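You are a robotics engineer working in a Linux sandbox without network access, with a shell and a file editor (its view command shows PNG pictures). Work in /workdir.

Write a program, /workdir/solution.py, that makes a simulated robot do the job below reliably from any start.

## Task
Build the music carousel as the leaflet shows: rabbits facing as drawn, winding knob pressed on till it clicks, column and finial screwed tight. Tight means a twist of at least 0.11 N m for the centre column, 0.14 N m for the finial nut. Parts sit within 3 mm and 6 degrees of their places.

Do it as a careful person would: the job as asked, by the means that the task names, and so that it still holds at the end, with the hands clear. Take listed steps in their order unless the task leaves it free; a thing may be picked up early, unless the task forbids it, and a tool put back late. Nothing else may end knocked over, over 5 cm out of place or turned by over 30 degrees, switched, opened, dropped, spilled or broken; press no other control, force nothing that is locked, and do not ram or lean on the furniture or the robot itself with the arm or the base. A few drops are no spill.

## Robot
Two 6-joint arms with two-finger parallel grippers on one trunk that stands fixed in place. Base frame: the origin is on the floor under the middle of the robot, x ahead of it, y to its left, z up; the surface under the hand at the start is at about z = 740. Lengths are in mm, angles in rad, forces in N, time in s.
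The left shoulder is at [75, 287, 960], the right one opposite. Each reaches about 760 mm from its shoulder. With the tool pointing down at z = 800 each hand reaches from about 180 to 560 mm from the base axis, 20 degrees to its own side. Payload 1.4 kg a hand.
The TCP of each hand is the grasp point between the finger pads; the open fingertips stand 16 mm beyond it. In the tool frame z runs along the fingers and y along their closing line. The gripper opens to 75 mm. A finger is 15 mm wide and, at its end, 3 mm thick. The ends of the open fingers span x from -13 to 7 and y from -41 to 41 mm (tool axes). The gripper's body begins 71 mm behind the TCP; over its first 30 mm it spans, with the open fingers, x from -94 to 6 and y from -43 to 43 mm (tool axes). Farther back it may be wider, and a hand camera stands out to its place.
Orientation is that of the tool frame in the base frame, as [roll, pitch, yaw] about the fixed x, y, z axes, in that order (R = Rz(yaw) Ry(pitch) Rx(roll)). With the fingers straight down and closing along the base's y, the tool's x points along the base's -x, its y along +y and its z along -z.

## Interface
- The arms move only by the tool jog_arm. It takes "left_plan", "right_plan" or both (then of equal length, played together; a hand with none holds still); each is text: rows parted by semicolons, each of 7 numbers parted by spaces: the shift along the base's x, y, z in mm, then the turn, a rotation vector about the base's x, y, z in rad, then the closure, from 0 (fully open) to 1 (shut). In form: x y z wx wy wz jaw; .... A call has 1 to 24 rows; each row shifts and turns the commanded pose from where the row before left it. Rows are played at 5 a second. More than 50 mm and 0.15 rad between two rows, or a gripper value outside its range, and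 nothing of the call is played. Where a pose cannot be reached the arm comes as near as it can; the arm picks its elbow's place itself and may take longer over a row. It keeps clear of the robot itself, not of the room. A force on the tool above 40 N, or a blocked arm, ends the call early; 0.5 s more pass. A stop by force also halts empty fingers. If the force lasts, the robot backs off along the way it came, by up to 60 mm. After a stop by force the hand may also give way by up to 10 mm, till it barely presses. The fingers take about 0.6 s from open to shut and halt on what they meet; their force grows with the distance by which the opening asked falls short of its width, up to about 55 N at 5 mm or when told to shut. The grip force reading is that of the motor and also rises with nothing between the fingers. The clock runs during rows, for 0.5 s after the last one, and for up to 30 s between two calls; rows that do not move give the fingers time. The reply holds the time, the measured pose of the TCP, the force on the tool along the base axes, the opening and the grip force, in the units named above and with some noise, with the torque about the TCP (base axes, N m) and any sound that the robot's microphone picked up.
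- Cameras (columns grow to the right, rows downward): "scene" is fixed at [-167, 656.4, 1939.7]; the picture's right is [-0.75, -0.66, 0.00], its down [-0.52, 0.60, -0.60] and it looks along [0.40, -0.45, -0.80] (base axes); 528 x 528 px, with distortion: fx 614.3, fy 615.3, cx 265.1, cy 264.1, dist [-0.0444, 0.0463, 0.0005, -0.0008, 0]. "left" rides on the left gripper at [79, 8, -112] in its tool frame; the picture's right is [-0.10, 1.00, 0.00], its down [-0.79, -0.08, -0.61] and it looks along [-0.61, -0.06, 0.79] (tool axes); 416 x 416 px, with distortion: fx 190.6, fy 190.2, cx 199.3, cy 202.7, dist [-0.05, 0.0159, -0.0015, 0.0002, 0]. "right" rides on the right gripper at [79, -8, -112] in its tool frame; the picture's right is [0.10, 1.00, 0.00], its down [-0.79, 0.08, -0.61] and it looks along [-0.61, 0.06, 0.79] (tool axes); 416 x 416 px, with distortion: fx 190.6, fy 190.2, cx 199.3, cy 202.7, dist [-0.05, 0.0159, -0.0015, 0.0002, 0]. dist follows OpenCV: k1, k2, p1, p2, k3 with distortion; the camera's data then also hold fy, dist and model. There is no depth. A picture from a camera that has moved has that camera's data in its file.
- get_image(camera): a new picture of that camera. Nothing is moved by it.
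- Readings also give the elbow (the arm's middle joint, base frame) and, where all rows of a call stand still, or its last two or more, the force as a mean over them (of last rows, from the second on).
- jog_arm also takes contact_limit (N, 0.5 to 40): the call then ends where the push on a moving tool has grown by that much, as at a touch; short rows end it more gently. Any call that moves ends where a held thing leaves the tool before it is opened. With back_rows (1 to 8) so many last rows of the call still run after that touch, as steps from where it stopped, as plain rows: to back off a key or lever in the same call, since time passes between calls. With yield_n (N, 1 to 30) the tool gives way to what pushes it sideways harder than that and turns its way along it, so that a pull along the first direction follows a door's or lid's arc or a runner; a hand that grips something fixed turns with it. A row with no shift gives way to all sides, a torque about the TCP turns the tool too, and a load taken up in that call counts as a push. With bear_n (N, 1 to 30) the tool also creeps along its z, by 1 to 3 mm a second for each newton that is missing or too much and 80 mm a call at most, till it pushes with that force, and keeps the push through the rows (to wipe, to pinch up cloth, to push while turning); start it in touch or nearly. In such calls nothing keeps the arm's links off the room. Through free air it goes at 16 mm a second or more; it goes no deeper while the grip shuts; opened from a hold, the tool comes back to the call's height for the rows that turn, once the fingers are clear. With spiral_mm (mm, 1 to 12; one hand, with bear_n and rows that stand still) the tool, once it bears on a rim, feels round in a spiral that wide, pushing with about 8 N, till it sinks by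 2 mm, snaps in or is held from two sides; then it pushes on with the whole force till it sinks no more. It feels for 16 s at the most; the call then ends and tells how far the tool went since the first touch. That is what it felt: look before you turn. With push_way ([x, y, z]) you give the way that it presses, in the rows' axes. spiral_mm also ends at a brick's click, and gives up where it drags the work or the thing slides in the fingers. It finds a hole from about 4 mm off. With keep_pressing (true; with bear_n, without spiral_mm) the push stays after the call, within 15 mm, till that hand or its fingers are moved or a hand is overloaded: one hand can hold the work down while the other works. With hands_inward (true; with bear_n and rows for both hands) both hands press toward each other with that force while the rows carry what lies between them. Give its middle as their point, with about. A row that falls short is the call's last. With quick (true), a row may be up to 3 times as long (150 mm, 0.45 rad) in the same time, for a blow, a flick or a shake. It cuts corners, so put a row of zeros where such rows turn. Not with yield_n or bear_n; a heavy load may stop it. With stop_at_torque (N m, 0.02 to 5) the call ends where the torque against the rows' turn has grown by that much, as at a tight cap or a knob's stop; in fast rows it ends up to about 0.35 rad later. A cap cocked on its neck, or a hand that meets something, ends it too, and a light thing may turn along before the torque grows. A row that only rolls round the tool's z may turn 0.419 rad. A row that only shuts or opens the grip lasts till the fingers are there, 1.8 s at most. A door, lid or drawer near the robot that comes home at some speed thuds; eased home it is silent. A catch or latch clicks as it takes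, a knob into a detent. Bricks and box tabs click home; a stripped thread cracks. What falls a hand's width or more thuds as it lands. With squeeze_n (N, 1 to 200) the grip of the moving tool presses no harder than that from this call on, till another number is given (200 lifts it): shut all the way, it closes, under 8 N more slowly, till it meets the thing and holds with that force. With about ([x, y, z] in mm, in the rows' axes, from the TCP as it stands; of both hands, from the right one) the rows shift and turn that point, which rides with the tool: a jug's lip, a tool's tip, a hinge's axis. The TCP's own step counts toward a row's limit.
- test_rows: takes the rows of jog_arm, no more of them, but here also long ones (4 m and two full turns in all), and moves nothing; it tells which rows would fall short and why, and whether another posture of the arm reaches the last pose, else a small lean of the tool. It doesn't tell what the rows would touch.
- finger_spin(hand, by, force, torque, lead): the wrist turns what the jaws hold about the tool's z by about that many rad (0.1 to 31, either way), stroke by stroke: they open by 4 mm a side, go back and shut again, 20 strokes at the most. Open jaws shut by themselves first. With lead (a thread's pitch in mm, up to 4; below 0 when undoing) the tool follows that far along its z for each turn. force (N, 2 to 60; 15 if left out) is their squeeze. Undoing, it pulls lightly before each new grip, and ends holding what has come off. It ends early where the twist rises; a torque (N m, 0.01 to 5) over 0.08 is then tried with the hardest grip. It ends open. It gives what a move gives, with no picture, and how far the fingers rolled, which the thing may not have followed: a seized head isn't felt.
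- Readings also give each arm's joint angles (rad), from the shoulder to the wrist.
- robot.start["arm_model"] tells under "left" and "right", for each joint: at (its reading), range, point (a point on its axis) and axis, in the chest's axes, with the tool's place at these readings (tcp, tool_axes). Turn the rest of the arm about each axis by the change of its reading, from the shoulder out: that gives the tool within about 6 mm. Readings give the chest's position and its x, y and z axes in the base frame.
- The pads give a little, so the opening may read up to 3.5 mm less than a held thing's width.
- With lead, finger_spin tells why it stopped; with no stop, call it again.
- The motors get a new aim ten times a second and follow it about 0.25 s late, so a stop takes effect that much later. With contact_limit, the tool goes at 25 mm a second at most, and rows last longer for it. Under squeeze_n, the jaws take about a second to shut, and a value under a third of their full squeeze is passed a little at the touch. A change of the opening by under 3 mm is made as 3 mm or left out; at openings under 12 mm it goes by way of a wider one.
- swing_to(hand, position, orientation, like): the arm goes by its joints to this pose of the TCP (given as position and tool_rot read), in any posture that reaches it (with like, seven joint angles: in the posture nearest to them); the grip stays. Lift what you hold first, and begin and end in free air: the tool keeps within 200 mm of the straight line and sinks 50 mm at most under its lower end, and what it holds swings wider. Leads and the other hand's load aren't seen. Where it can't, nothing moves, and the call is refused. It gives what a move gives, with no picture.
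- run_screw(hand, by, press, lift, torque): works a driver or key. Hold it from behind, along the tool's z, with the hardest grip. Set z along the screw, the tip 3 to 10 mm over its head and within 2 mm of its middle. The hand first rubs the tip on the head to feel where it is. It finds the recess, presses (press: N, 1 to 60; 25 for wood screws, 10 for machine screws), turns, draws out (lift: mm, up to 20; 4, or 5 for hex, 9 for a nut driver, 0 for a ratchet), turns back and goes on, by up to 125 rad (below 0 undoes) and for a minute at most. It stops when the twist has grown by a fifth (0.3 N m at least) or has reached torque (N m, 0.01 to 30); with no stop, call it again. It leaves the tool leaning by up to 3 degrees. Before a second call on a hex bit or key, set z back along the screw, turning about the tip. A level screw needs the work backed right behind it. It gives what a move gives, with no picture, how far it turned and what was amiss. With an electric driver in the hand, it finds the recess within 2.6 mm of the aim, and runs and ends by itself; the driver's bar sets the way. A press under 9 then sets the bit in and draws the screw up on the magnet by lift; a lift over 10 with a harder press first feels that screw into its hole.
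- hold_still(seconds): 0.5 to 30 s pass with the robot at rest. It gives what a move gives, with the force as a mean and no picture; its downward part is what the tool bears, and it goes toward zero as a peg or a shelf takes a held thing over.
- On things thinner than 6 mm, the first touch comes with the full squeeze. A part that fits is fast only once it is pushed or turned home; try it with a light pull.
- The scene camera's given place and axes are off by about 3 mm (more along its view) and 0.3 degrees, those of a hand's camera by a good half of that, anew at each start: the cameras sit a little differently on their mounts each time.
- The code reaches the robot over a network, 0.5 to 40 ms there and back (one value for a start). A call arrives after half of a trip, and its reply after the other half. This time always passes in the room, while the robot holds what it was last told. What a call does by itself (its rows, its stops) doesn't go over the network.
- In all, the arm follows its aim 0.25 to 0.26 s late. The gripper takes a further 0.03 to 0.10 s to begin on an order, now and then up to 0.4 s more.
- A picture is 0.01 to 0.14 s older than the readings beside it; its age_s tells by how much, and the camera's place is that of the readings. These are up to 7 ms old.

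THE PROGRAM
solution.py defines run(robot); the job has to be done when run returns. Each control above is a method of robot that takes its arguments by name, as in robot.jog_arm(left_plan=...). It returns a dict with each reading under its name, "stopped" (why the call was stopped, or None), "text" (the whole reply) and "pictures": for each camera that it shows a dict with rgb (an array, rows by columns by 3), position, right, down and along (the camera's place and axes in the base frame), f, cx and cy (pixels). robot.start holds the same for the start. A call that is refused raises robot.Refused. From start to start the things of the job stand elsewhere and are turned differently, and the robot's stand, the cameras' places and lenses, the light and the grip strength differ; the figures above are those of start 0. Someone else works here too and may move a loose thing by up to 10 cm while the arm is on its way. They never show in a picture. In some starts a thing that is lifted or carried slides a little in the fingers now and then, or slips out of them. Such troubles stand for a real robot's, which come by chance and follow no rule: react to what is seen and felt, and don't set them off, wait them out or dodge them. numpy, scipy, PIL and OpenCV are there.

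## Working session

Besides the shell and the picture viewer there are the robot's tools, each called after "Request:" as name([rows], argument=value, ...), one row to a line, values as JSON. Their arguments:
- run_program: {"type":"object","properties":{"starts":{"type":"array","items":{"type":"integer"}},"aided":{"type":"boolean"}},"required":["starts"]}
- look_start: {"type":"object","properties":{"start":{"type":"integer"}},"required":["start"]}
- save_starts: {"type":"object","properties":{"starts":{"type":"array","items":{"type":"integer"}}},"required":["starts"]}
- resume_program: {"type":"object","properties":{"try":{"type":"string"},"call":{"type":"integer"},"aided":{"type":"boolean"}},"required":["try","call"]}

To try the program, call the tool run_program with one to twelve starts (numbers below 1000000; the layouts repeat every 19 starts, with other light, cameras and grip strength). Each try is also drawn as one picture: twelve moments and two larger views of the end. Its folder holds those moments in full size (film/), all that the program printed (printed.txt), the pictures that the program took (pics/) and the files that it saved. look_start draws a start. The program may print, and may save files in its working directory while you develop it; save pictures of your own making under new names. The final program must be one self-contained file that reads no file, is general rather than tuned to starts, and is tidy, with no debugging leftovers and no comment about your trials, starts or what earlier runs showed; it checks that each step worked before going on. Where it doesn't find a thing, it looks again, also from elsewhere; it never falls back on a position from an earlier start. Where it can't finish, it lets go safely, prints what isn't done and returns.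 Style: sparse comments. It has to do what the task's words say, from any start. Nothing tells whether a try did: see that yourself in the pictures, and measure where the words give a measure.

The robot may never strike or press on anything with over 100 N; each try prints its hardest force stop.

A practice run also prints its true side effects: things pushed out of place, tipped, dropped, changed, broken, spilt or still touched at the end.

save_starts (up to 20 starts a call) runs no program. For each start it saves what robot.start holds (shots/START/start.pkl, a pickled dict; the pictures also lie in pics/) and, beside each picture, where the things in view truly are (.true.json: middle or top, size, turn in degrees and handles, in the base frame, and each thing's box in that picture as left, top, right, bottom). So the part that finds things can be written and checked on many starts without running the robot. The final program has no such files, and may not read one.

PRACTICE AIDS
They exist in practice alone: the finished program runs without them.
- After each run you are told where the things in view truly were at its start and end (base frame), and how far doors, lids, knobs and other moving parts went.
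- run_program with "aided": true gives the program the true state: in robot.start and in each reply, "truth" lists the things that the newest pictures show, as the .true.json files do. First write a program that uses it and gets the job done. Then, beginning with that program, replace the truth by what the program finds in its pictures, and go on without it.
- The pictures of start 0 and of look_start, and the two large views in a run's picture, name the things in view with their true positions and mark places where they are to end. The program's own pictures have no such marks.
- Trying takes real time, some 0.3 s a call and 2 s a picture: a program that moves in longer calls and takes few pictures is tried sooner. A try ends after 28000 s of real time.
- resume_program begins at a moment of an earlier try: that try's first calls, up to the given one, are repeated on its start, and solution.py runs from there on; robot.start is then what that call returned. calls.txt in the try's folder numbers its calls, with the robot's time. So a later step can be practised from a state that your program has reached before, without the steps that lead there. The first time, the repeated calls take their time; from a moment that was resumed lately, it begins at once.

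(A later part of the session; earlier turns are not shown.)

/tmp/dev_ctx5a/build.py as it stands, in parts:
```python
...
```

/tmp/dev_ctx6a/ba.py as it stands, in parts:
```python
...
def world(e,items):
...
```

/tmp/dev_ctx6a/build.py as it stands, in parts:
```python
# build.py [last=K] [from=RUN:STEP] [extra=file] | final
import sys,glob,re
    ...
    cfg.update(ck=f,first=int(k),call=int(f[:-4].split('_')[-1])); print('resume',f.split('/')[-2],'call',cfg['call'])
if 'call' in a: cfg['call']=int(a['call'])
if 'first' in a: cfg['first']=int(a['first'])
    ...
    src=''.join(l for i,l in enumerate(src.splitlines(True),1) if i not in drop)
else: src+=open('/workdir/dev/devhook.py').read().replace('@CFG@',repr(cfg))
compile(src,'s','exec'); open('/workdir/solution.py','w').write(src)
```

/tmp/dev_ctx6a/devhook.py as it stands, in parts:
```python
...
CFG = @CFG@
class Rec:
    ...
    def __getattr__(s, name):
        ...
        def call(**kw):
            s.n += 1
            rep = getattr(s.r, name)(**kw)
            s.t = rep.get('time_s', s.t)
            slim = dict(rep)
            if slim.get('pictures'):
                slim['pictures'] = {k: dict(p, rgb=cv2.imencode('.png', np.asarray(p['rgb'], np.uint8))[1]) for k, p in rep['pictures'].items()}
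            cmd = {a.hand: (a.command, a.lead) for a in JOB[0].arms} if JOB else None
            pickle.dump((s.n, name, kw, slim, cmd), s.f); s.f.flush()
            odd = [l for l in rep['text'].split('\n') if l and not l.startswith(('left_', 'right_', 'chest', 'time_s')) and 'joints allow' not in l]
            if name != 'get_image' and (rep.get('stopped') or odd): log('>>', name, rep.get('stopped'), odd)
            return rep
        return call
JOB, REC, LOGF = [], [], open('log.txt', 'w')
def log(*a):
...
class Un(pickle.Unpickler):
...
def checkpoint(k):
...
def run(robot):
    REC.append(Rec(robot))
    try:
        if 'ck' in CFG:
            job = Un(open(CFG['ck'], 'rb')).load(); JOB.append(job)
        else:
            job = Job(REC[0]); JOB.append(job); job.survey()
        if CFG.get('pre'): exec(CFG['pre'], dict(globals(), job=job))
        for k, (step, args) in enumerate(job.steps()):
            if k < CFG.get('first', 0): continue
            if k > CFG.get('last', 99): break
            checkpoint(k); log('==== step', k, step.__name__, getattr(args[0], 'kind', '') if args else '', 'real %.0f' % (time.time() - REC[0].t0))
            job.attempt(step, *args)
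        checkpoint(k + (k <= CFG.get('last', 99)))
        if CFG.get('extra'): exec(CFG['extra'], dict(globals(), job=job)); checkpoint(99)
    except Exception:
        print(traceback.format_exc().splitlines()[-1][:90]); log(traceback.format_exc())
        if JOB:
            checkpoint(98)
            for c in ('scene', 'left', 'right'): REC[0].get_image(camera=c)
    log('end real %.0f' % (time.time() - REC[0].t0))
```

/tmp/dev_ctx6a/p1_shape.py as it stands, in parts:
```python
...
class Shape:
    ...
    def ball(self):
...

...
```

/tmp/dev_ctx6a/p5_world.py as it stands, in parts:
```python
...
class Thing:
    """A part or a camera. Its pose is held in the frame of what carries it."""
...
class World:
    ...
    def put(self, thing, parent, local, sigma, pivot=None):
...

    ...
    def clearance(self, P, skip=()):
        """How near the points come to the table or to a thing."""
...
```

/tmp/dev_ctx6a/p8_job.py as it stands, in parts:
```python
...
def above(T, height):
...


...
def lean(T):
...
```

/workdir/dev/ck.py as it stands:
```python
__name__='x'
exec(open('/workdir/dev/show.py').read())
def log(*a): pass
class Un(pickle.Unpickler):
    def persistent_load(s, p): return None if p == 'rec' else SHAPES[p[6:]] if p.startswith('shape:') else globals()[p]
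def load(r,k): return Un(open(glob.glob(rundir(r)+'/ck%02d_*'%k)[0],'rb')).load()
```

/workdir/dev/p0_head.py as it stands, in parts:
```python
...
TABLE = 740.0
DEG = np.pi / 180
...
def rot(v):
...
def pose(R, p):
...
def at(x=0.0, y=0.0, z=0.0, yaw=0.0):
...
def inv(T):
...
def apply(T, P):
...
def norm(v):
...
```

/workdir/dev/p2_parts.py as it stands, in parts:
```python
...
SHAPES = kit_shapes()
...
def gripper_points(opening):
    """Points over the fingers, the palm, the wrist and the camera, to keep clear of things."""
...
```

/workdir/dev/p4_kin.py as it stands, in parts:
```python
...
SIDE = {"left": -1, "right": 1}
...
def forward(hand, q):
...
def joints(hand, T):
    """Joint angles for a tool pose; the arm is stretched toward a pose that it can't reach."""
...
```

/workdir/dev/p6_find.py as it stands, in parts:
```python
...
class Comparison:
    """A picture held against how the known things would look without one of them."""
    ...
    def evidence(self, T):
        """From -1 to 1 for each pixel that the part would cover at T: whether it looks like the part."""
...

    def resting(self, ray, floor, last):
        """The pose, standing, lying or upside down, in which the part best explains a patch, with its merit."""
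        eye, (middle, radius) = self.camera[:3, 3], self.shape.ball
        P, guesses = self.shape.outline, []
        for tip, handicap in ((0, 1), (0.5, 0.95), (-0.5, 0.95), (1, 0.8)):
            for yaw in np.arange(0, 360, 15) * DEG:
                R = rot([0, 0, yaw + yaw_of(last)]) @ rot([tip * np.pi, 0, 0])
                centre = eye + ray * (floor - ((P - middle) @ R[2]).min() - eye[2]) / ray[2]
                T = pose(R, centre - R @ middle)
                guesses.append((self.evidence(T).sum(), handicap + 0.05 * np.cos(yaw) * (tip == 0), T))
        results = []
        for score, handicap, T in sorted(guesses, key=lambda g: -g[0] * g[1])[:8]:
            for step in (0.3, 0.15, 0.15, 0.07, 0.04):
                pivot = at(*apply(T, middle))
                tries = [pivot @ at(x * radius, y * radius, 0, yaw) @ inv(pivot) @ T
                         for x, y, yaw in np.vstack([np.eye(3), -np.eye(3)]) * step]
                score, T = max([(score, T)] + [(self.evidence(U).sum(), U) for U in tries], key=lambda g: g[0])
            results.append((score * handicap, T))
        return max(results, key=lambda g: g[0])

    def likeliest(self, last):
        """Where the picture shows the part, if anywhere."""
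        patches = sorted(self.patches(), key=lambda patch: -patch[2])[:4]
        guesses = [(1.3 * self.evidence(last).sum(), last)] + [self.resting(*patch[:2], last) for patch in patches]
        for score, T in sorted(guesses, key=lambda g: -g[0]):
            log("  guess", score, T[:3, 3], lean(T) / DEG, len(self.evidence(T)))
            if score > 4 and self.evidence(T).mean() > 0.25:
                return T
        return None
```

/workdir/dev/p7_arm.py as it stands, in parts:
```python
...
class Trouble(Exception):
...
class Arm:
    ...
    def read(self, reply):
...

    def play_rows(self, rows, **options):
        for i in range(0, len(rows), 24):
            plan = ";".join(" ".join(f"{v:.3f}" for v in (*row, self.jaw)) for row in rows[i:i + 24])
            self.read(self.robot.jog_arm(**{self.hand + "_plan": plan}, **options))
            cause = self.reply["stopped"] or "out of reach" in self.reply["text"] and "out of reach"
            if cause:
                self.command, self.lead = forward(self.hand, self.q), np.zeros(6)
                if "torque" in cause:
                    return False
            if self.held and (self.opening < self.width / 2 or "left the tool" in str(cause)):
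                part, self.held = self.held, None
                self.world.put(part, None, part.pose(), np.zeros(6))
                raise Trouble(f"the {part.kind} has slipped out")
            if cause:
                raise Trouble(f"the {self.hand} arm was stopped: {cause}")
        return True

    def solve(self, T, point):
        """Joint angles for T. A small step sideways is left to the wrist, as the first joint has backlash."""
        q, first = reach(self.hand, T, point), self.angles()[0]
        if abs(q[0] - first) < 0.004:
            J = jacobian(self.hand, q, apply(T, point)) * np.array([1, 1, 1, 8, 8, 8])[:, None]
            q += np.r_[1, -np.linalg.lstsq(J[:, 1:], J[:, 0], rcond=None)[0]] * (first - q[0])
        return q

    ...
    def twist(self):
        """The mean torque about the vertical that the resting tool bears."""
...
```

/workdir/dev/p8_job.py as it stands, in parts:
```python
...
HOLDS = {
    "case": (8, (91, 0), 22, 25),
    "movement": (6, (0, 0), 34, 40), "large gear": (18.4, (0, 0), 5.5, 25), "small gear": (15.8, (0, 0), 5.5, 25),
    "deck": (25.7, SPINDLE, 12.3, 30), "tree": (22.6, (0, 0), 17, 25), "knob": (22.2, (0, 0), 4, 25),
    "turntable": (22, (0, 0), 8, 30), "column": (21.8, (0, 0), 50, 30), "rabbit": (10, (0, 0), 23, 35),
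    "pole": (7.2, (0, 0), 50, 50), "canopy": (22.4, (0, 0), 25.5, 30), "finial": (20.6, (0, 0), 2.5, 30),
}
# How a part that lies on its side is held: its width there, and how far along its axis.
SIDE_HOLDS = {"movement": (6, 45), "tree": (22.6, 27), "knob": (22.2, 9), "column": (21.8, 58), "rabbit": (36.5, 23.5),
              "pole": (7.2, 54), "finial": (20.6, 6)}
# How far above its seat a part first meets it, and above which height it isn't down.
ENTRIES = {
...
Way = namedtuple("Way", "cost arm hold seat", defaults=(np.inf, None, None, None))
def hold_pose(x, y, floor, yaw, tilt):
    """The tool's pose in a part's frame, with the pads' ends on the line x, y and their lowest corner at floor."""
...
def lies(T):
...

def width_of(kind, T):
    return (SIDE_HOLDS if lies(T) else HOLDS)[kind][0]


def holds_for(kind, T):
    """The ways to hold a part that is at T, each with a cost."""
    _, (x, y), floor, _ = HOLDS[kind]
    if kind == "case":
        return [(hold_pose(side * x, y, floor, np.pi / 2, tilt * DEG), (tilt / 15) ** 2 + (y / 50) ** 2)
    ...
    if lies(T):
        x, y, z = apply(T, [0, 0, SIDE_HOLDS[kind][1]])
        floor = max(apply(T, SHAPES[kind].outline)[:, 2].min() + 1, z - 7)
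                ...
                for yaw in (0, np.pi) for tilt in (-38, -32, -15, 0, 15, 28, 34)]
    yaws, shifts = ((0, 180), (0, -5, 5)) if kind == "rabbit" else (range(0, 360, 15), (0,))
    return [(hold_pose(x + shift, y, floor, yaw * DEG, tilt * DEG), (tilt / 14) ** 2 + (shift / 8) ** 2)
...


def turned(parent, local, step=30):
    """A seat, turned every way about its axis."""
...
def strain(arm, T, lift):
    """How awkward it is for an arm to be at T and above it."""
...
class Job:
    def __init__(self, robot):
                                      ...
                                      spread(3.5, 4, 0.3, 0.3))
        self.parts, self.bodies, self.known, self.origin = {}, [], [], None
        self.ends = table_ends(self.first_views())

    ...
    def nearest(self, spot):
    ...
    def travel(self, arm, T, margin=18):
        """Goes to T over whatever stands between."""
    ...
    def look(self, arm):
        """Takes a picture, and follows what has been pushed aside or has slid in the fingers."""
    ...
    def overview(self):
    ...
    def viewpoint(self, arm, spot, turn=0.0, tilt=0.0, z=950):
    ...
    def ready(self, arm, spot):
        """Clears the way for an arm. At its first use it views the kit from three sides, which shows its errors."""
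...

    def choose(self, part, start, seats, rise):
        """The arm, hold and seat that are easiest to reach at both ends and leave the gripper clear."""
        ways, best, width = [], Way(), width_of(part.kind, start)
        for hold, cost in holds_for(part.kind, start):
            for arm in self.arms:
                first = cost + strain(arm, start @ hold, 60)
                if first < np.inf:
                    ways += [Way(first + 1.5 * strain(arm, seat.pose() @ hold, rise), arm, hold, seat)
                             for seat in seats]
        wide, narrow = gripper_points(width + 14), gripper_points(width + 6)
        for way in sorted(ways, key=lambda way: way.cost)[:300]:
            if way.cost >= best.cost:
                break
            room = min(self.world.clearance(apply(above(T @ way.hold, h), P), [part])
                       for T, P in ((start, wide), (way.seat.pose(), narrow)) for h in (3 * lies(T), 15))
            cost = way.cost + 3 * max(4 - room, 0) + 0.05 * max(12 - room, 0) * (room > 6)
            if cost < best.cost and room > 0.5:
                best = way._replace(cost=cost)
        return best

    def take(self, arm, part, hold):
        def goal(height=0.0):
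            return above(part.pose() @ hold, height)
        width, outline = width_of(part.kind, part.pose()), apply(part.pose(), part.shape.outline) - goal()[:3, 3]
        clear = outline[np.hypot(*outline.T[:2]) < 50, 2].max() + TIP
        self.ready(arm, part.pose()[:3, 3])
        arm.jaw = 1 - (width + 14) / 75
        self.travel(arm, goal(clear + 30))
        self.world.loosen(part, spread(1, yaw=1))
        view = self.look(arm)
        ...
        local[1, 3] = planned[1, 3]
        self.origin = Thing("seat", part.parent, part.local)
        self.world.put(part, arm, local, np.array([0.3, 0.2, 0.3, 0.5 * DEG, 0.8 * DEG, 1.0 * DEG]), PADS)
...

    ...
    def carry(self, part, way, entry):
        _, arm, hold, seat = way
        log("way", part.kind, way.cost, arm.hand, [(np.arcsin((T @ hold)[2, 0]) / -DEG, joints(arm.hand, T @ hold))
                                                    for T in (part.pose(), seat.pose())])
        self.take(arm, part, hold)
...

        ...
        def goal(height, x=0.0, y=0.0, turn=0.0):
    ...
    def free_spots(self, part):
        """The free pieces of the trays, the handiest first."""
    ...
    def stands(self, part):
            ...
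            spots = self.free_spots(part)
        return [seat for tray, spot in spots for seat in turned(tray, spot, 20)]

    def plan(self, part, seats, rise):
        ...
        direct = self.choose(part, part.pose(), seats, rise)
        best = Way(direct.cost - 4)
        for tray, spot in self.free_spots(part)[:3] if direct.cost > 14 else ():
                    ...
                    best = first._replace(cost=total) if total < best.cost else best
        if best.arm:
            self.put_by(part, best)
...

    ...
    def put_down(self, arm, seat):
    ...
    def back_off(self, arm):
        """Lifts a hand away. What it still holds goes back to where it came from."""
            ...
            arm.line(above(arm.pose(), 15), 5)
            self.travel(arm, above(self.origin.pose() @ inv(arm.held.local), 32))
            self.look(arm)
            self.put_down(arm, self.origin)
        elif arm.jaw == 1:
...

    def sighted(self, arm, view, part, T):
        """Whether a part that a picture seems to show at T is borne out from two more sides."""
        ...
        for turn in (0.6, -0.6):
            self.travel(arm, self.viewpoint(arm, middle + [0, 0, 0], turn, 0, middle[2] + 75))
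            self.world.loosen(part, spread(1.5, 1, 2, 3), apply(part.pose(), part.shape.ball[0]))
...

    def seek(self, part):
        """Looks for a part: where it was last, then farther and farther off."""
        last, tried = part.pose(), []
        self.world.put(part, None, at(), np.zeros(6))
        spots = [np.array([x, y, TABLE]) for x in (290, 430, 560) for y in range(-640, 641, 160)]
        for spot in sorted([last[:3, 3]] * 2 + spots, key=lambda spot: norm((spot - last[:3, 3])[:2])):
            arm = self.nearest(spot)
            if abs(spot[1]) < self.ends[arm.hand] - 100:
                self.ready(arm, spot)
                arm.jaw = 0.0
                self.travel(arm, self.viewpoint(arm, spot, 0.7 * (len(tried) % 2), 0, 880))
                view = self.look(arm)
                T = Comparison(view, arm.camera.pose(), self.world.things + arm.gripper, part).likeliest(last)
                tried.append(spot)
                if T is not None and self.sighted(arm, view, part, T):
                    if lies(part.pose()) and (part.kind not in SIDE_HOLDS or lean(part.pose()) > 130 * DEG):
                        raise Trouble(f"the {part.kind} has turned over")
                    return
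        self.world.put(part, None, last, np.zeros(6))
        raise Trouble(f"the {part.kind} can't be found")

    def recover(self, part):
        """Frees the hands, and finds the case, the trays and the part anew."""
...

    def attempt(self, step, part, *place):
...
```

```bash
cd /workdir && cat > dev/ed.py <<'E'
class Ed:
    def __init__(s,f): s.f='/workdir/dev/'+f; s.s=open(s.f).read()
    def sub(s,a,b,n=1):
        assert s.s.count(a)==n,(a,s.s.count(a)); s.s=s.s.replace(a,b); return s
    def between(s,a,b,new):
        i=s.s.index(a); j=s.s.index(b,i); s.s=s.s[:i]+new+s.s[j:]; return s
    def save(s): open(s.f,'w').write(s.s)
E
python - <<'E'
exec(open('/workdir/dev/ed.py').read())
e=Ed('p8_job.py')
e.between('# How a part that lies on its side','# How far above','''# How a part that lies on its side is held: its width there, and where along its axis.
SIDE_HOLDS = {
    "movement": (6, (45, 36)), "tree": (22.6, (27, 22, 32)), "knob": (22.2, (9,)), "rabbit": (36.5, (23.5,)),
    "column": (21.8, (58, 66, 44, 28, 10)), "pole": (7.2, (54, 61, 44, 33, 20, 8)), "finial": (20.6, (6,)),
}
''')
e.between('        x, y, z = apply(T, [0, 0, SIDE','    yaws, shifts','''        holds, (width, places) = [], SIDE_HOLDS[kind]
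        heading, lowest = np.arctan2(T[1, 2], T[0, 2]), apply(T, SHAPES[kind].outline)[:, 2].min()
        for place in places:
            x, y, z = apply(T, [0, 0, place])
            for roll in (0, -14, 14) if 20 < width < 30 else (0,):
                frame = inv(T) @ at(x, y, z, heading) @ pose(rot([roll * DEG, 0, 0]), np.zeros(3))
                depth = min(z - lowest - 1, 7 - abs(roll) / 5)
                holds += [(frame @ hold_pose(0, 0, -depth, yaw, tilt * DEG),
                           (tilt / 30) ** 2 + (roll / 8) ** 2 + abs(place - places[0]) / 15)
                          for yaw in (0, np.pi) for tilt in (-38, -32, -15, 0, 14, 25, 34)]
        return holds
''')
e.sub('''def width_of(kind, T):
    return (SIDE_HOLDS if lies(T) else HOLDS)[kind][0]
''','''def widths(kind, T):
    """How wide a part at T is between the fingers, and how wide they open for it."""
    return SIDE_HOLDS[kind][0] + np.array([0, 9]) if lies(T) else HOLDS[kind][0] + np.array([0, 14])
''')
e.sub('ways, best, width = [], Way(), width_of(part.kind, start)','ways, best, (width, opening) = [], Way(), widths(part.kind, start)')
e.sub('first = cost + strain(arm, start @ hold, 60)','first = cost + strain(arm, start @ hold, 25 if lies(start) else 60)')
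e.sub('gripper_points(width + 14), gripper_points(width + 6)','gripper_points(opening), gripper_points(width + 6)')
e.sub('''        width, outline = width_of(part.kind, part.pose()), apply(part.pose(), part.shape.outline) - goal()[:3, 3]
''','''        width, opening = widths(part.kind, part.pose())
        outline = apply(part.pose(), part.shape.outline) - goal()[:3, 3]
''')
e.sub('''        arm.jaw = 1 - (width + 14) / 75
        self.travel(arm, goal(clear + 30))''','''        arm.jaw = 1 - opening / 75
        self.travel(arm, goal(clear + 30))''')
e.between('    def choose(self','    def take','''    def choose(self, part, start, seats, rise):
        """The arm, hold and seat that are easiest to reach at both ends and leave the gripper clear."""
        def crowding(T, hold, P):
            room = min(self.world.clearance(apply(above(T @ hold, h), P), [part]) for h in (3 * lies(T), 15))
            return 3 * max(4 - room, 0) + 0.05 * max(12 - room, 0) if room > 0.5 else np.inf
        best, (width, opening) = Way(), widths(part.kind, start)
        wide, narrow = gripper_points(opening), gripper_points(width + 6)
        firsts = [Way(cost + strain(arm, start @ hold, 25 if lies(start) else 60), arm, hold)
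                  for hold, cost in holds_for(part.kind, start) for arm in self.arms]
        for cost, arm, hold, _ in sorted(firsts, key=lambda way: way.cost):
            if cost >= best.cost:
                break
            ways = [Way(cost + 1.5 * strain(arm, seat.pose() @ hold, rise), arm, hold, seat) for seat in seats]
            ways = sorted((way for way in ways if way.cost < best.cost), key=lambda way: way.cost)
            tight = crowding(start, hold, wide) if ways else 0
            for way in ways:
                if way.cost + tight < best.cost:
                    total = way.cost + max(tight, crowding(way.seat.pose(), hold, narrow))
                    best = way._replace(cost=total) if total < best.cost else best
        return best

''')
e.between('        best = Way(direct.cost - 4)','        if best.arm:','''        best, T = Way(direct.cost - 4), pose(part.pose()[:3, :3], np.zeros(3))
        T[:3, 3] = -np.r_[apply(T, part.shape.ball[0])[:2], apply(T, part.shape.outline)[:, 2].min()]
        for tray, spot in self.free_spots(part) if direct.cost > 14 else ():
            for stand in turned(tray, spot, 30):
                stand.local = stand.local @ T
                first = self.choose(part, part.pose(), [stand], 30)
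                if first.cost < best.cost:
                    total = first.cost + self.choose(part, stand.pose(), seats, rise).cost
                    best = first._replace(cost=total) if total < best.cost else best
            if best.cost < 18:
                break
''')
e.sub('for seat in turned(tray, spot, 20)]','for seat in turned(tray, spot, 30)]')
e.save()
E
OMP_NUM_THREADS=1 timeout 550 python dev/pl.py 025_start6 6 tree column pole rabbit movement
```

```text
movement [412. 212.] 139 [(3.8, 'l', 34, -56, 'U'), (0.1, 'l', 0, 0, 'U')] 0s
movement [401. 162.] 94 [(3.2, 'l', -32, 58, 'U'), (0.5, 'l', 0, 0, 'U')] 0s
movement [429. 197.] -54 [(3.4, 'l', 0, 0, 'L'), (2.5, 'l', -32, 58, 'U'), (0.3, 'l', 0, 0, 'U')] 1s
movement [505. 216.] -33 ['there is no way to carry the movement'] 0s
movement [447. 231.] -111 [(3.7, 'l', -32, 58, 'U'), (0.5, 'l', 0, 0, 'U')] 0s
movement [393. 189.] -71 [(3.7, 'l', 0, 0, 'L'), (2.7, 'l', -32, 58, 'U'), (0.5, 'l', 0, 0, 'U')] 1s
tree [536. 215.] 139 [(11.0, 'l', 25, 25, 'L'), (3.0, 'l', -32, 58, 'U'), (0.3, 'l', 7, 7, 'U')] 3s
tree [525. 165.] 94 [(7.6, 'l', -32, 58, 'U'), (0.3, 'l', 7, 7, 'U')] 0s
tree [499. 125.] -176 [(4.2, 'l', 0, 0, 'L'), (3.1, 'l', -32, 58, 'U'), (0.3, 'l', 7, 7, 'U')] 3s
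tree [529. 191.] 121 [(4.4, 'l', 0, 0, 'L'), (2.7, 'l', -32, 58, 'U'), (0.3, 'l', 7, 7, 'U')] 3s
tree [572. 234.] -111 ['there is no way to carry the tree'] 9s
tree [505. 226.] 20 [(9.0, 'l', 0, 0, 'L'), (2.3, 'l', -32, 58, 'U'), (0.3, 'l', 7, 7, 'U')] 3s
column [ 420. -394.] 23 [(8.6, 'r', 0, 0, 'L'), (2.6, 'r', -32, 58, 'U'), (0.6, 'l', 7, 7, 'U')] 12s
column [ 442. -534.] -169 [(4.8, 'r', 34, -56, 'U'), (2.6, 'r', 21, 21, 'U')] 0s
column [ 393. -525.] -176 [(4.7, 'r', 34, -56, 'U'), (2.6, 'r', 21, 21, 'U')] 0s
column [ 400. -510.] 124 [(4.6, 'r', 34, -56, 'U'), (2.6, 'r', 21, 21, 'U')] 0s
column [ 340. -401.] -96 [(1.7, 'r', -32, 58, 'U'), (0.6, 'l', 7, 7, 'U')] 1s
column [ 338. -448.] -88 [(1.5, 'r', -32, 58, 'U'), (0.6, 'l', 7, 7, 'U')] 1s
rabbit [ 426. -220.] 172 [(10.0, 'r', 0, 0, 'L'), (7.4, 'r', -38, 52, 'U'), (7.5, 'r', -7, -7, 'U'), (2.8, 'r', -14, -14, 'U')] 3s
rabbit [ 506. -294.] -169 [(8.4, 'r', 0, 0, 'L'), (6.9, 'r', -38, 52, 'U'), (7.5, 'r', -7, -7, 'U'), (2.7, 'r', -14, -14, 'U')] 3s
rabbit [ 511. -210.] -54 [(5.7, 'r', 0, 0, 'L'), (3.7, 'r', -38, 52, 'U'), (7.5, 'r', -7, -7, 'U'), (2.7, 'r', -14, -14, 'U')] 4s
rabbit [ 587. -191.] -33 [(16.7, 'r', 14, 14, 'L'), (10.5, 'r', -32, 58, 'U'), (5.4, 'l', 0, 0, 'U'), (4.2, 'l', 21, 21, 'U')] 3s
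rabbit [ 440. -222.] 154 [(6.0, 'r', 0, 0, 'L'), (3.5, 'r', -38, 52, 'U'), (7.5, 'r', -7, -7, 'U'), (2.7, 'r', -14, -14, 'U')] 3s
rabbit [ 528. -189.] 106 [(9.8, 'r', -32, 58, 'U'), (3.2, 'l', 21, 21, 'U')] 1s
pole [ 428. -194.] 139 [(7.1, 'r', 0, 0, 'L'), (3.5, 'r', -32, 58, 'U'), (0.3, 'r', 7, 7, 'U')] 4s
pole [ 417. -243.] 94 [(12.6, 'r', -32, 58, 'U'), (0.3, 'r', 7, 7, 'U')] 0s
pole [ 391. -283.] -176 [(7.9, 'r', -15, -15, 'L'), (3.2, 'r', -32, 58, 'U'), (0.3, 'r', 7, 7, 'U')] 4s
pole [ 420. -218.] 121 [(7.9, 'r', 0, 0, 'L'), (3.3, 'r', -32, 58, 'U'), (0.3, 'r', 7, 7, 'U')] 5s
pole [ 464. -175.] -111 [(16.1, 'r', 34, 34, 'L'), (4.4, 'r', -32, 58, 'U'), (0.3, 'r', 7, 7, 'U')] 4s
pole [ 410. -217.] -71 [(6.1, 'r', 0, 0, 'L'), (3.5, 'r', -32, 58, 'U'), (0.3, 'r', 7, 7, 'U')] 4s
```

```bash
cd /workdir && python - <<'E'
exec(open('/workdir/dev/ed.py').read())
e=Ed('p7_arm.py')
e.between('    def play_rows','    def solve','''    def play_rows(self, rows, **options):
        """Whether the rows were played to their end, and not stopped by the twist."""
        cause = ""
        for i in range(0, len(rows), 24):
            plan = ";".join(" ".join(f"{v:.3f}" for v in (*row, self.jaw)) for row in rows[i:i + 24])
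            self.read(self.robot.jog_arm(**{self.hand + "_plan": plan}, **options))
            cause = self.reply["stopped"] or "out of reach" * ("out of reach" in self.reply["text"])
            if cause:
                self.command, self.lead = forward(self.hand, self.q), np.zeros(6)
                break
        if self.held and (self.opening < self.width / 2 or "left the tool" in cause):
            part, self.held = self.held, None
            self.world.put(part, None, part.pose(), np.zeros(6))
            raise Trouble(f"the {part.kind} has slipped out")
        if cause and "torque" not in cause:
            raise Trouble(f"the {self.hand} arm was stopped: {cause}")
        return not cause

''')
e.save()
e=Ed('devhook.py')
e.sub('''            s.n += 1
            rep = getattr(s.r, name)(**kw)
''','''            if name == 'jog_arm' and CFG.get('drop') and JOB:
                for a in JOB[0].arms:
                    key, p = a.hand + '_plan', a.held
                    if key in kw and p and p.kind != 'case' and DROP.get(id(p), 0) is not None and (CFG['drop'] == 'all' or p.kind.split()[-1] in CFG['drop']):
                        rows = kw[key].split(';'); k = DROP.setdefault(id(p), int(RNG.integers(3, 17)))
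                        DROP[id(p)] -= len(rows)
                        if k < len(rows):
                            DROP[id(p)] = None; log('DROPPING', p.kind, 'row', k, 'of', len(rows), p.pose()[:3, 3])
                            rows[k:] = [r.rsplit(' ', 1)[0] + ' %.3f' % (1 - (a.width + 12) / 75) for r in rows[k:]]
                            call(**dict(kw, **{key: ';'.join(rows)}))
                            if len(rows) - k < 4: call(**{key: ';'.join(['0 0 0 0 0 0 %.3f' % (1 - (a.width + 12) / 75)] * 3)})
                            if len(rows) - k < 9: call(**{key: ';'.join(['0 0 %d 0 0 0 %.3f' % (8, 1 - (a.width + 12) / 75)] * 5)}); a.command = above(a.command, 40)
                            return call(**{key: ';'.join(['0 0 0 0 0 0 1'] * 5)})
            s.n += 1
            rep = getattr(s.r, name)(**kw)
''')
e.sub("JOB, REC, LOGF =","DROP, RNG = {}, np.random.default_rng()\nJOB, REC, LOGF =")
e.sub("and 'joints allow' not in l]","and 'joints allow' not in l and 'head pan' not in l]")
e.sub('''            job.attempt(step, *args)
''','''            try: job.attempt(step, *args)
            except Trouble as t:
                if not (CFG.get('drop') and args[0].kind in ('tree', 'knob', 'rabbit', 'pole')): raise
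                log('GIVEN UP', t); print('given up', t); checkpoint(50 + k)
                for a in job.arms: job.back_off(a)
''')
e.sub("job = Un(open(CFG['ck'], 'rb')).load(); JOB.append(job)","job = Un(open(CFG['ck'], 'rb')).load(); JOB.append(job)\n            for a in job.arms: a.width = getattr(a, 'width', 0)")
e.sub("        if CFG.get('extra')","        if k == 19: job.overview()\n        if CFG.get('extra')")
e.save()
e=Ed('build.py')
e.sub("if 'call' in a:","if 'drop' in a: cfg['drop']=a['drop']\nif 'call' in a:")
e.save()
E
python dev/build.py from=025_start2:98 first=4 last=9 drop=tree,knob,turntable,column call=156; tail -2 runs/025_start2/calls.txt
```

```text
resume 025_start2 call 153
155 254.8 s get_image
156 254.8 s get_image
```

Request:
resume_program(try="025_start2", call=156, aided=true)

```text
start 2: the program ran to its end; ended at 849 s after 319 calls; force stops 0; side effects: none; picture: runs/026_start2/film.png
truly, at the start (base frame, mm): music box case middle [530.0, 33.0, 785.0], turned -91.0 degrees; clockwork movement middle [356.0, 254.0, 773.0], turned -103.0 degrees; small gear middle [378.0, 326.0, 752.0], turned -103.0 degrees; large gear middle [402.0, 408.0, 752.0], turned -103.0 degrees; carousel deck middle [554.0, 377.0, 756.0], turned -103.0 degrees; carousel turntable middle [596.0, -237.0, 754.0], turned -92.0 degrees; little tree middle [479.0, 231.0, 769.0], turned -103.0 degrees; little tree middle [547.0, 215.0, 769.0], turned -103.0 degrees; wooden rabbit middle [477.0, -203.0, 768.0], turned -92.0 degrees; brass pole middle [412.0, -201.0, 779.0], turned -92.0 degrees; wooden rabbit middle [475.0, -268.0, 768.0], turned -92.0 degrees; brass pole middle [410.0, -256.0, 779.0], turned -92.0 degrees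; wooden rabbit middle [473.0, -333.0, 768.0], turned -92.0 degrees; brass pole middle [409.0, -311.0, 779.0], turned -92.0 degrees; wooden rabbit middle [471.0, -398.0, 768.0], turned -92.0 degrees; brass pole middle [407.0, -366.0, 779.0], turned -92.0 degrees
truly, at the end (base frame, mm): music box case middle [354.0, -15.0, 785.0], turned -95.0 degrees; carousel deck middle [354.0, -15.0, 789.0], turned -95.0 degrees; carousel turntable middle [578.0, -207.0, 757.0], turned -93.0 degrees; wooden rabbit middle [477.0, -203.0, 768.0], turned -92.0 degrees; brass pole middle [412.0, -201.0, 779.0], turned -92.0 degrees; wooden rabbit middle [475.0, -268.0, 768.0], turned -92.0 degrees; brass pole middle [410.0, -256.0, 779.0], turned -92.0 degrees; wooden rabbit middle [473.0, -333.0, 768.0], turned -92.0 degrees; brass pole middle [409.0, -311.0, 779.0], turned -92.0 degrees; wooden rabbit middle [471.0, -398.0, 768.0], turned -92.0 degrees; brass pole middle [407.0, -366.0, 779.0], turned -92.0 degrees; striped canopy middle [591.0, -382.0, 762.0], turned -92.0 degrees; centre column middle [404.0, -438.0, 793.0], turned -92.0 degrees; finial nut middle [499.0, -449.0, 758.0], turned -92.0 degrees; right carousel tray middle [518.0, -320.0, 748.0], turned -92.0 degrees; music carousel leaflet middle [785.0, 5.0, 873.0], turned -90.0 degrees
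<run_path>.Trouble: the turntable has turned over
```

```bash
cd /workdir && dev/L 026 -v -E "align|^  |Traceback|held|entered|check" | cut -c1-150 | head -120
```

```text
[156 0s] ==== step 4 mount deck real 0
[156 0s] way deck 1.45 left [(np.float64(14.368354143928896), array([0.15, 0.87, 1.11, 0.95, 0.14, 0.6 ])), (np.float64(14.025715250612917), array([-0
[158 256s] seen deck 0.02 406.52 -0.03
[158 256s]   stays deck 8.04 8.04 406.52 [ 0.  0.  0.  0.  0. -0.]
[158 256s] TROUBLE the deck isn't where it was
[164 270s]   guess 2248.9 [546.11 386.55 738.97] 0.0 2309
[166 279s] sighted deck [543.21 387.72 744.83] 0.39 0.89 267.13 0.94
[168 284s] sighted deck [542.97 388.   744.97] 0.19 0.92 261.8 0.95
[168 284s] way deck 0.55 left [(np.float64(7.169130781652001), array([0.12, 1.06, 1.05, 0.94, 0.07, 0.62])), (np.float64(7.019252302475466), array([-0
[170 287s] seen deck 0.93 477.39 0.78
[181 297s] grip 25.1 25.7 [ 0.44 -0.13 -0.2   0.04  0.1   0.02] 0.86
[192 315s] down [-0.13  0.42 -0.41] 0.87
[196 320s] placed deck [-0.27 -0.19 -0.25  0.    0.06 -0.04] 0.91 464.03 0.96
[196 320s] ==== step 5 mount tree real 81
[196 320s] way tree 0.05 left [(np.float64(-0.03792212458534583), array([-0.14,  0.92,  1.31,  0.91,  0.  ,  0.06])), (np.float64(0.012533386839908768
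[198 326s] seen tree 0.76 24.93 0.72
[203 330s] grip 22.0 22.6 [-1.54  0.05 -1.98 -0.42 -0.3   0.01] 0.68
[205 332s] DROPPING tree row 5 of 10 [472.12 244.92 763.99]
[208 339s] TROUBLE the tree has slipped out
[216 356s]   guess 11.46 [357.38 125.15 756.  ] 180.0 41
[218 361s] sighted tree [357.38 125.15 756.  ] 180.0 0.0 16.03 0.42
[220 363s]   guess 11.56 [354.2  135.05 756.  ] 180.0 37
[222 367s] sighted tree [354.2  135.05 756.  ] 180.0 0.0 9.39 -0.21
[224 371s]   guess 125.81 [356.18 167.2  748.77] 90.0 233
[226 376s] sighted tree [356.42 166.12 748.3 ] 87.71 0.72 40.57 0.69
[228 380s] sighted tree [355.56 165.62 747.52] 86.51 0.62 35.64 0.72
[228 380s] way tree 3.37 left [(np.float64(7.095216272543519e-15), array([-0.61,  0.59,  2.03,  0.53,  0.  ,  1.21])), (np.float64(-0.0110189879204075
[230 388s] seen tree 0.74 50.6 0.68
[243 402s] grip 21.9 22.6 [-0.53 -0.64  1.94  0.22 -0.64  0.17] 0.55
[258 421s] down [-1.25  0.09 -2.95] 0.62
[262 426s] way tree 1.83 left [(np.float64(-31.999999999999982), array([-0.33,  0.99,  1.51,  1.11, -0.32,  0.56])), (np.float64(55.24209018024317), a
[264 430s] seen tree 0.94 51.25 0.81
[269 435s] grip 21.9 22.6 [-0.51 -0.33 -1.37 -0.23 -0.29 -0.36] 0.93
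[281 451s] down [ 2.27 -0.72  0.56] 0.91
[285 455s] way tree 0.05 left [(np.float64(-0.09514073237738303), array([-0.14,  0.92,  1.31,  0.91,  0.  ,  0.06])), (np.float64(-0.07402650168985804
[288 462s] seen tree 0.73 24.57 0.64
[295 469s] grip 21.8 22.6 [ 1.5  -0.38  0.    0.56  1.03  0.08] 0.68
[304 480s] down [-1.67  1.36  2.18] 0.64
[308 485s] aside 0.44 22.44 0.08
[310 488s]   moved tree 4.8 13.99 20.68 [-0.11  0.97 -2.25  1.6   1.65 -0.03]
[310 488s] placed tree [-0.15  0.94 -2.75  1.94  0.92  0.03] 0.68 20.68 -0.07
[310 488s] ==== step 6 mount tree real 276
[310 488s] way tree 0.36 left [(np.float64(6.953259949912789), array([-0.15,  1.09,  0.97,  0.96,  0.01,  0.06])), (np.float64(6.945784206513926), arr
[312 493s] seen tree 0.78 27.77 0.68
[319 499s] grip 21.9 22.6 [ 0.08  0.43  0.37  0.04 -0.07 -0.4 ] 0.55
[319 499s] DROPPING tree row 4 of 5 [540.03 230.73 745.02]
[323 507s] TROUBLE the tree has slipped out
[330 522s]   guess 48.78 [550.63 229.67 728.96] 0.0 56
[332 525s] sighted tree [548.75 231.95 734.98] 5.29 0.95 21.1 0.77
[334 529s] sighted tree [544.19 229.58 737.84] 5.55 0.88 15.06 0.58
[334 529s] way tree 1.18 left [(np.float64(8.788553401701897), array([-0.16,  1.08,  1.01,  0.9 , -0.03,  0.02])), (np.float64(13.970549152436844), ar
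[336 532s] seen tree 0.83 35.54 0.67
[343 538s] grip 21.9 22.6 [ 0.73 -0.28 -2.23  0.72  0.57  1.03] 0.62
[352 550s] down [-1.79  1.41  0.75] 0.51
[356 555s] placed tree [-0.02  0.01  0.34 -0.47  0.64 -0.  ] 0.89 33.3 0.66
[356 555s] ==== step 7 mount knob real 346
[356 555s] way knob 0.45 left [(np.float64(-0.04664248179129689), array([ 0.53,  0.86,  1.48,  0.81, -0.  , -0.05])), (np.float64(0.000348671036424818
[359 562s] seen knob 0.91 59.57 0.58
[365 568s] grip 21.8 22.2 [ 2.19 -0.23 -2.01 -0.02  0.1  -0.1 ] 0.89
[367 570s] DROPPING knob row 9 of 24 [402.69 498.58 766.54]
[368 576s] >> jog_arm None ['heard: thud']
[370 580s] TROUBLE the knob has slipped out
[378 597s]   guess -7.2 [292.86  60.42 757.  ] 180.0 9
[378 597s]   guess -16.43 [334.38  86.94 757.  ] 180.0 21
[378 597s]   guess -141.7 [331.33  54.89 826.97] 0.53 109
[380 601s]   guess -11.2 [361.86  84.98 757.  ] 180.0 14
[380 601s]   guess -16.0 [315.92  89.5  757.  ] 180.0 20
[380 601s]   guess -150.8 [331.33  54.89 826.97] 0.53 116
[382 606s]   guess -14.93 [286.46   3.51 757.  ] 180.0 19
[382 606s]   guess -31.2 [331.33  54.89 826.97] 0.53 24
[382 606s]   guess -117.8 [379.04 189.47 754.63] 90.0 124
[382 606s]   guess -143.45 [345.83 199.99 754.61] 90.0 151
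[382 606s]   guess -149.15 [326.8  210.39 754.35] 90.0 157
[384 610s]   guess -261.15 [331.33  54.89 826.97] 0.53 204
[386 614s]   guess -5.7 [ 452.47 -351.9   756.12] 90.0 6
[386 614s]   guess -79.3 [331.33  54.89 826.97] 0.53 61
[388 618s]   guess 36.52 [426.99 452.71 745.01] 0.0 57
[390 622s] sighted knob [425.46 449.23 744.39] 1.78 0.98 42.16 0.7
[392 627s] sighted knob [425.41 448.84 743.44] 1.0 0.97 38.19 0.95
[392 627s] way knob 5.67 left [(np.float64(-6.0039582936786084), array([ 0.4 ,  0.96,  1.31,  0.97,  0.01, -0.05])), (np.float64(-7.094936551889614), 
[394 631s] seen knob 0.89 59.75 0.56
[399 636s] grip 21.8 22.2 [ 0.82 -0.22 -0.68 -0.54  0.1   0.4 ] 0.76
[413 655s] down [-0.33  0.65  1.84] 0.7
[415 658s] press 9 [ 0.64  0.06 -1.31] [ 0.3 -0.6  9.2]
[416 659s] >> jog_arm None ['heard: snap']
[416 659s] press 15 [ 0.73 -0.14 -2.8 ] [ 0.2 -0.7 11.6]
[421 663s] placed knob [-0.05 -0.08  0.92 -0.78 -0.92 -0.01] 0.8 55.88 0.81
[421 663s] ==== step 8 mount turntable real 454
[421 663s] way turntable 2.67 right [(np.float64(20.965965741478346), array([ 0.13,  1.12,  0.95,  0.73, -0.14, -0.37])), (np.float64(20.7987489952867
[425 676s] seen turntable 0.8 637.82 0.92
[432 683s] grip 20.9 22 [-0.4   0.19 -0.33 -0.31 -0.08  0.1 ] 0.73
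[434 686s] DROPPING turntable row 6 of 17 [ 599.9  -221.09  761.4 ]
[436 693s] TROUBLE the turntable has slipped out
[442 706s]   guess 410.69 [ 573.61 -192.57  763.04] 180.0 602
[444 725s] sighted turntable [ 580.86 -192.94  762.03] 174.07 0.37 87.56 0.74
[446 730s] sighted turntable [ 580.3  -191.35  761.58] 176.35 0.28 98.78 0.81
[446 730s] TROUBLE the turntable has turned over
[450 739s]   guess 759.05 [ 580.33 -191.33  761.58] 176.35 735
[452 762s] sighted turntable [ 581.94 -192.37  759.04] 174.78 0.29 77.52 0.75
[454 767s] sighted turntable [ 581.99 -192.06  759.56] 175.35 0.28 94.74 0.87
[454 767s] TROUBLE the turntable has turned over
[459 778s]   guess 769.96 [ 582.   -192.05  759.56] 175.35 732
[461 804s] sighted turntable [ 583.64 -192.24  756.46] 173.67 0.27 69.23 0.75
[463 810s] sighted turntable [ 584.24 -191.52  756.97] 175.28 0.27 95.69 0.88
[463 810s] TROUBLE the turntable has turned over
[468 820s]   guess 763.85 [ 584.25 -191.5   756.96] 175.28 717
[470 842s] sighted turntable [ 585.51 -192.41  752.98] 173.1 0.32 34.31 0.73
[472 847s] sighted turntable [ 586.48 -193.02  753.84] 173.88 0.24 45.5 0.86
[472 847s] TROUBLE the turntable has turned over
<run_path>.Trouble: the turntable has turned over

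[475 847s] end real 668
```

```bash
cd /workdir && python - <<'E'
exec(open('/workdir/dev/ed.py').read())
e=Ed('p6_find.py')
e.sub('''    def resting(self, ray, floor, last):
        """The pose, standing, lying or upside down, in which the part best explains a patch, with its merit."""''','''    def resting(self, ray, floor, last, topples):
        """The pose, standing or lying, in which the part best explains a patch, with its merit."""''')
e.sub('for tip, handicap in ((0, 1), (0.5, 0.95), (-0.5, 0.95), (1, 0.8)):','for tip in (0, 0.5, -0.5) if topples else (0,):')
e.sub('handicap + 0.05 * np.cos(yaw) * (tip == 0)','0.95 if tip else 1 + 0.05 * np.cos(yaw)')
e.sub('def likeliest(self, last):','def likeliest(self, last, topples):')
e.sub('''        guesses = [(1.3 * self.evidence(last).sum(), last)] + [self.resting(*patch[:2], last) for patch in patches]
''','''        guesses = [self.resting(ray, floor, last, topples) for ray, floor, _ in patches]
        guesses.append((1.1 * self.evidence(last).sum(), last))
''')
e.sub('''            log("  guess", score, T[:3, 3], lean(T) / DEG, len(self.evidence(T)))
            if score > 4 and self.evidence(T).mean() > 0.25:
''','''            if score > 6 and self.evidence(T).mean() > 0.3:
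                log("  guess", score, T[:3, 3], lean(T) / DEG, len(self.evidence(T)))
''')
e.save()
e=Ed('p8_job.py')
e.between('    def seek(self','    def recover','''    def seek(self, part):
        """Looks for a part: where it was last and where it came from, then farther and farther off."""
        last = part.pose()
        near = [last[:3, 3], self.origins.get(part, part).pose()[:3, 3]]
        far = [np.array([x, y, TABLE]) for x in (290, 430, 560) for y in range(-640, 641, 160)]
        far.sort(key=lambda spot: sum(norm(spot - place) for place in near))
        self.world.put(part, None, at(), np.zeros(6))
        for turn, spot in [(turn, spot) for turn in (0, 0.7) for spot in near] + [(0, spot) for spot in far]:
            arm = self.nearest(spot)
            if abs(spot[1]) < self.ends[arm.hand] - 100:
                self.ready(arm, spot)
                arm.jaw = 0.0
                self.travel(arm, self.viewpoint(arm, spot, turn, 0, 880))
                view = self.look(arm)
                comparison = Comparison(view, arm.camera.pose(), self.world.things + arm.gripper, part)
                T = comparison.likeliest(last, part.kind in SIDE_HOLDS)
                if T is not None and self.sighted(arm, view, part, T):
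                    return
        self.world.put(part, None, last, np.zeros(6))
        raise Trouble(f"the {part.kind} can't be found")

''')
e.sub('self.known, self.origin = {}, [], [], None','self.known, self.origins = {}, [], [], {}')
e.sub('self.origin = Thing("seat", part.parent, part.local)','self.origins[part] = Thing("seat", part.parent, part.local)')
e.sub('''            self.travel(arm, above(self.origin.pose() @ inv(arm.held.local), 32))
            self.look(arm)
            self.put_down(arm, self.origin)''','''            origin = self.origins[arm.held]
            self.travel(arm, above(origin.pose() @ inv(arm.held.local), 32))
            self.look(arm)
            self.put_down(arm, origin)''')
e.sub('middle + [0, 0, 0], turn','middle, turn')
e.sub('''[(np.arcsin((T @ hold)[2, 0]) / -DEG, joints(arm.hand, T @ hold))
                                                    for T in (part.pose(), seat.pose())])''','''*[np.r_[np.arcsin((T @ hold)[2, 0]) / -DEG, joints(arm.hand, T @ hold)].round(1)
                                                     for T in (part.pose(), seat.pose())])''')
e.save()
e=Ed('devhook.py')
e.sub("a.width = getattr(a, 'width', 0)","a.width = getattr(a, 'width', 0)\n            job.origins = getattr(job, 'origins', {})")
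# stop the call shortly after the drop, as the robot does
e.between("                            call(**dict(kw, **{key: ';'.join(rows)}))","            s.n += 1\n            rep","""                            rest, rows = rows[k + 4:], rows[:k + 4]
                            call(**dict(kw, **{key: ';'.join(rows)}))
                            if len(rows) - k < 4: call(**{key: ';'.join(['0 0 0 0 0 0 %.3f' % (1 - (a.width + 12) / 75)] * 3)})
                            rep = call(**{key: ';'.join(['0 0 %d 0 0 0 %.3f' % (8, 1 - (a.width + 12) / 75)] * 5 + ['0 0 0 0 0 0 1'] * 5)})
                            return dict(rep, stopped='the held thing left the tool')
""")
e.save()
E
python dev/show.py 026 1.5 4 0 224 230 269 281 442 444 446 441 && ls runs/026_start2/ck*
```

```text
[224, 230, 269, 281, 442, 444, 446]
runs/026_start2/ck04_156.pkl
runs/026_start2/ck05_196.pkl
runs/026_start2/ck06_310.pkl
runs/026_start2/ck07_356.pkl
runs/026_start2/ck08_421.pkl
runs/026_start2/ck98_472.pkl
```

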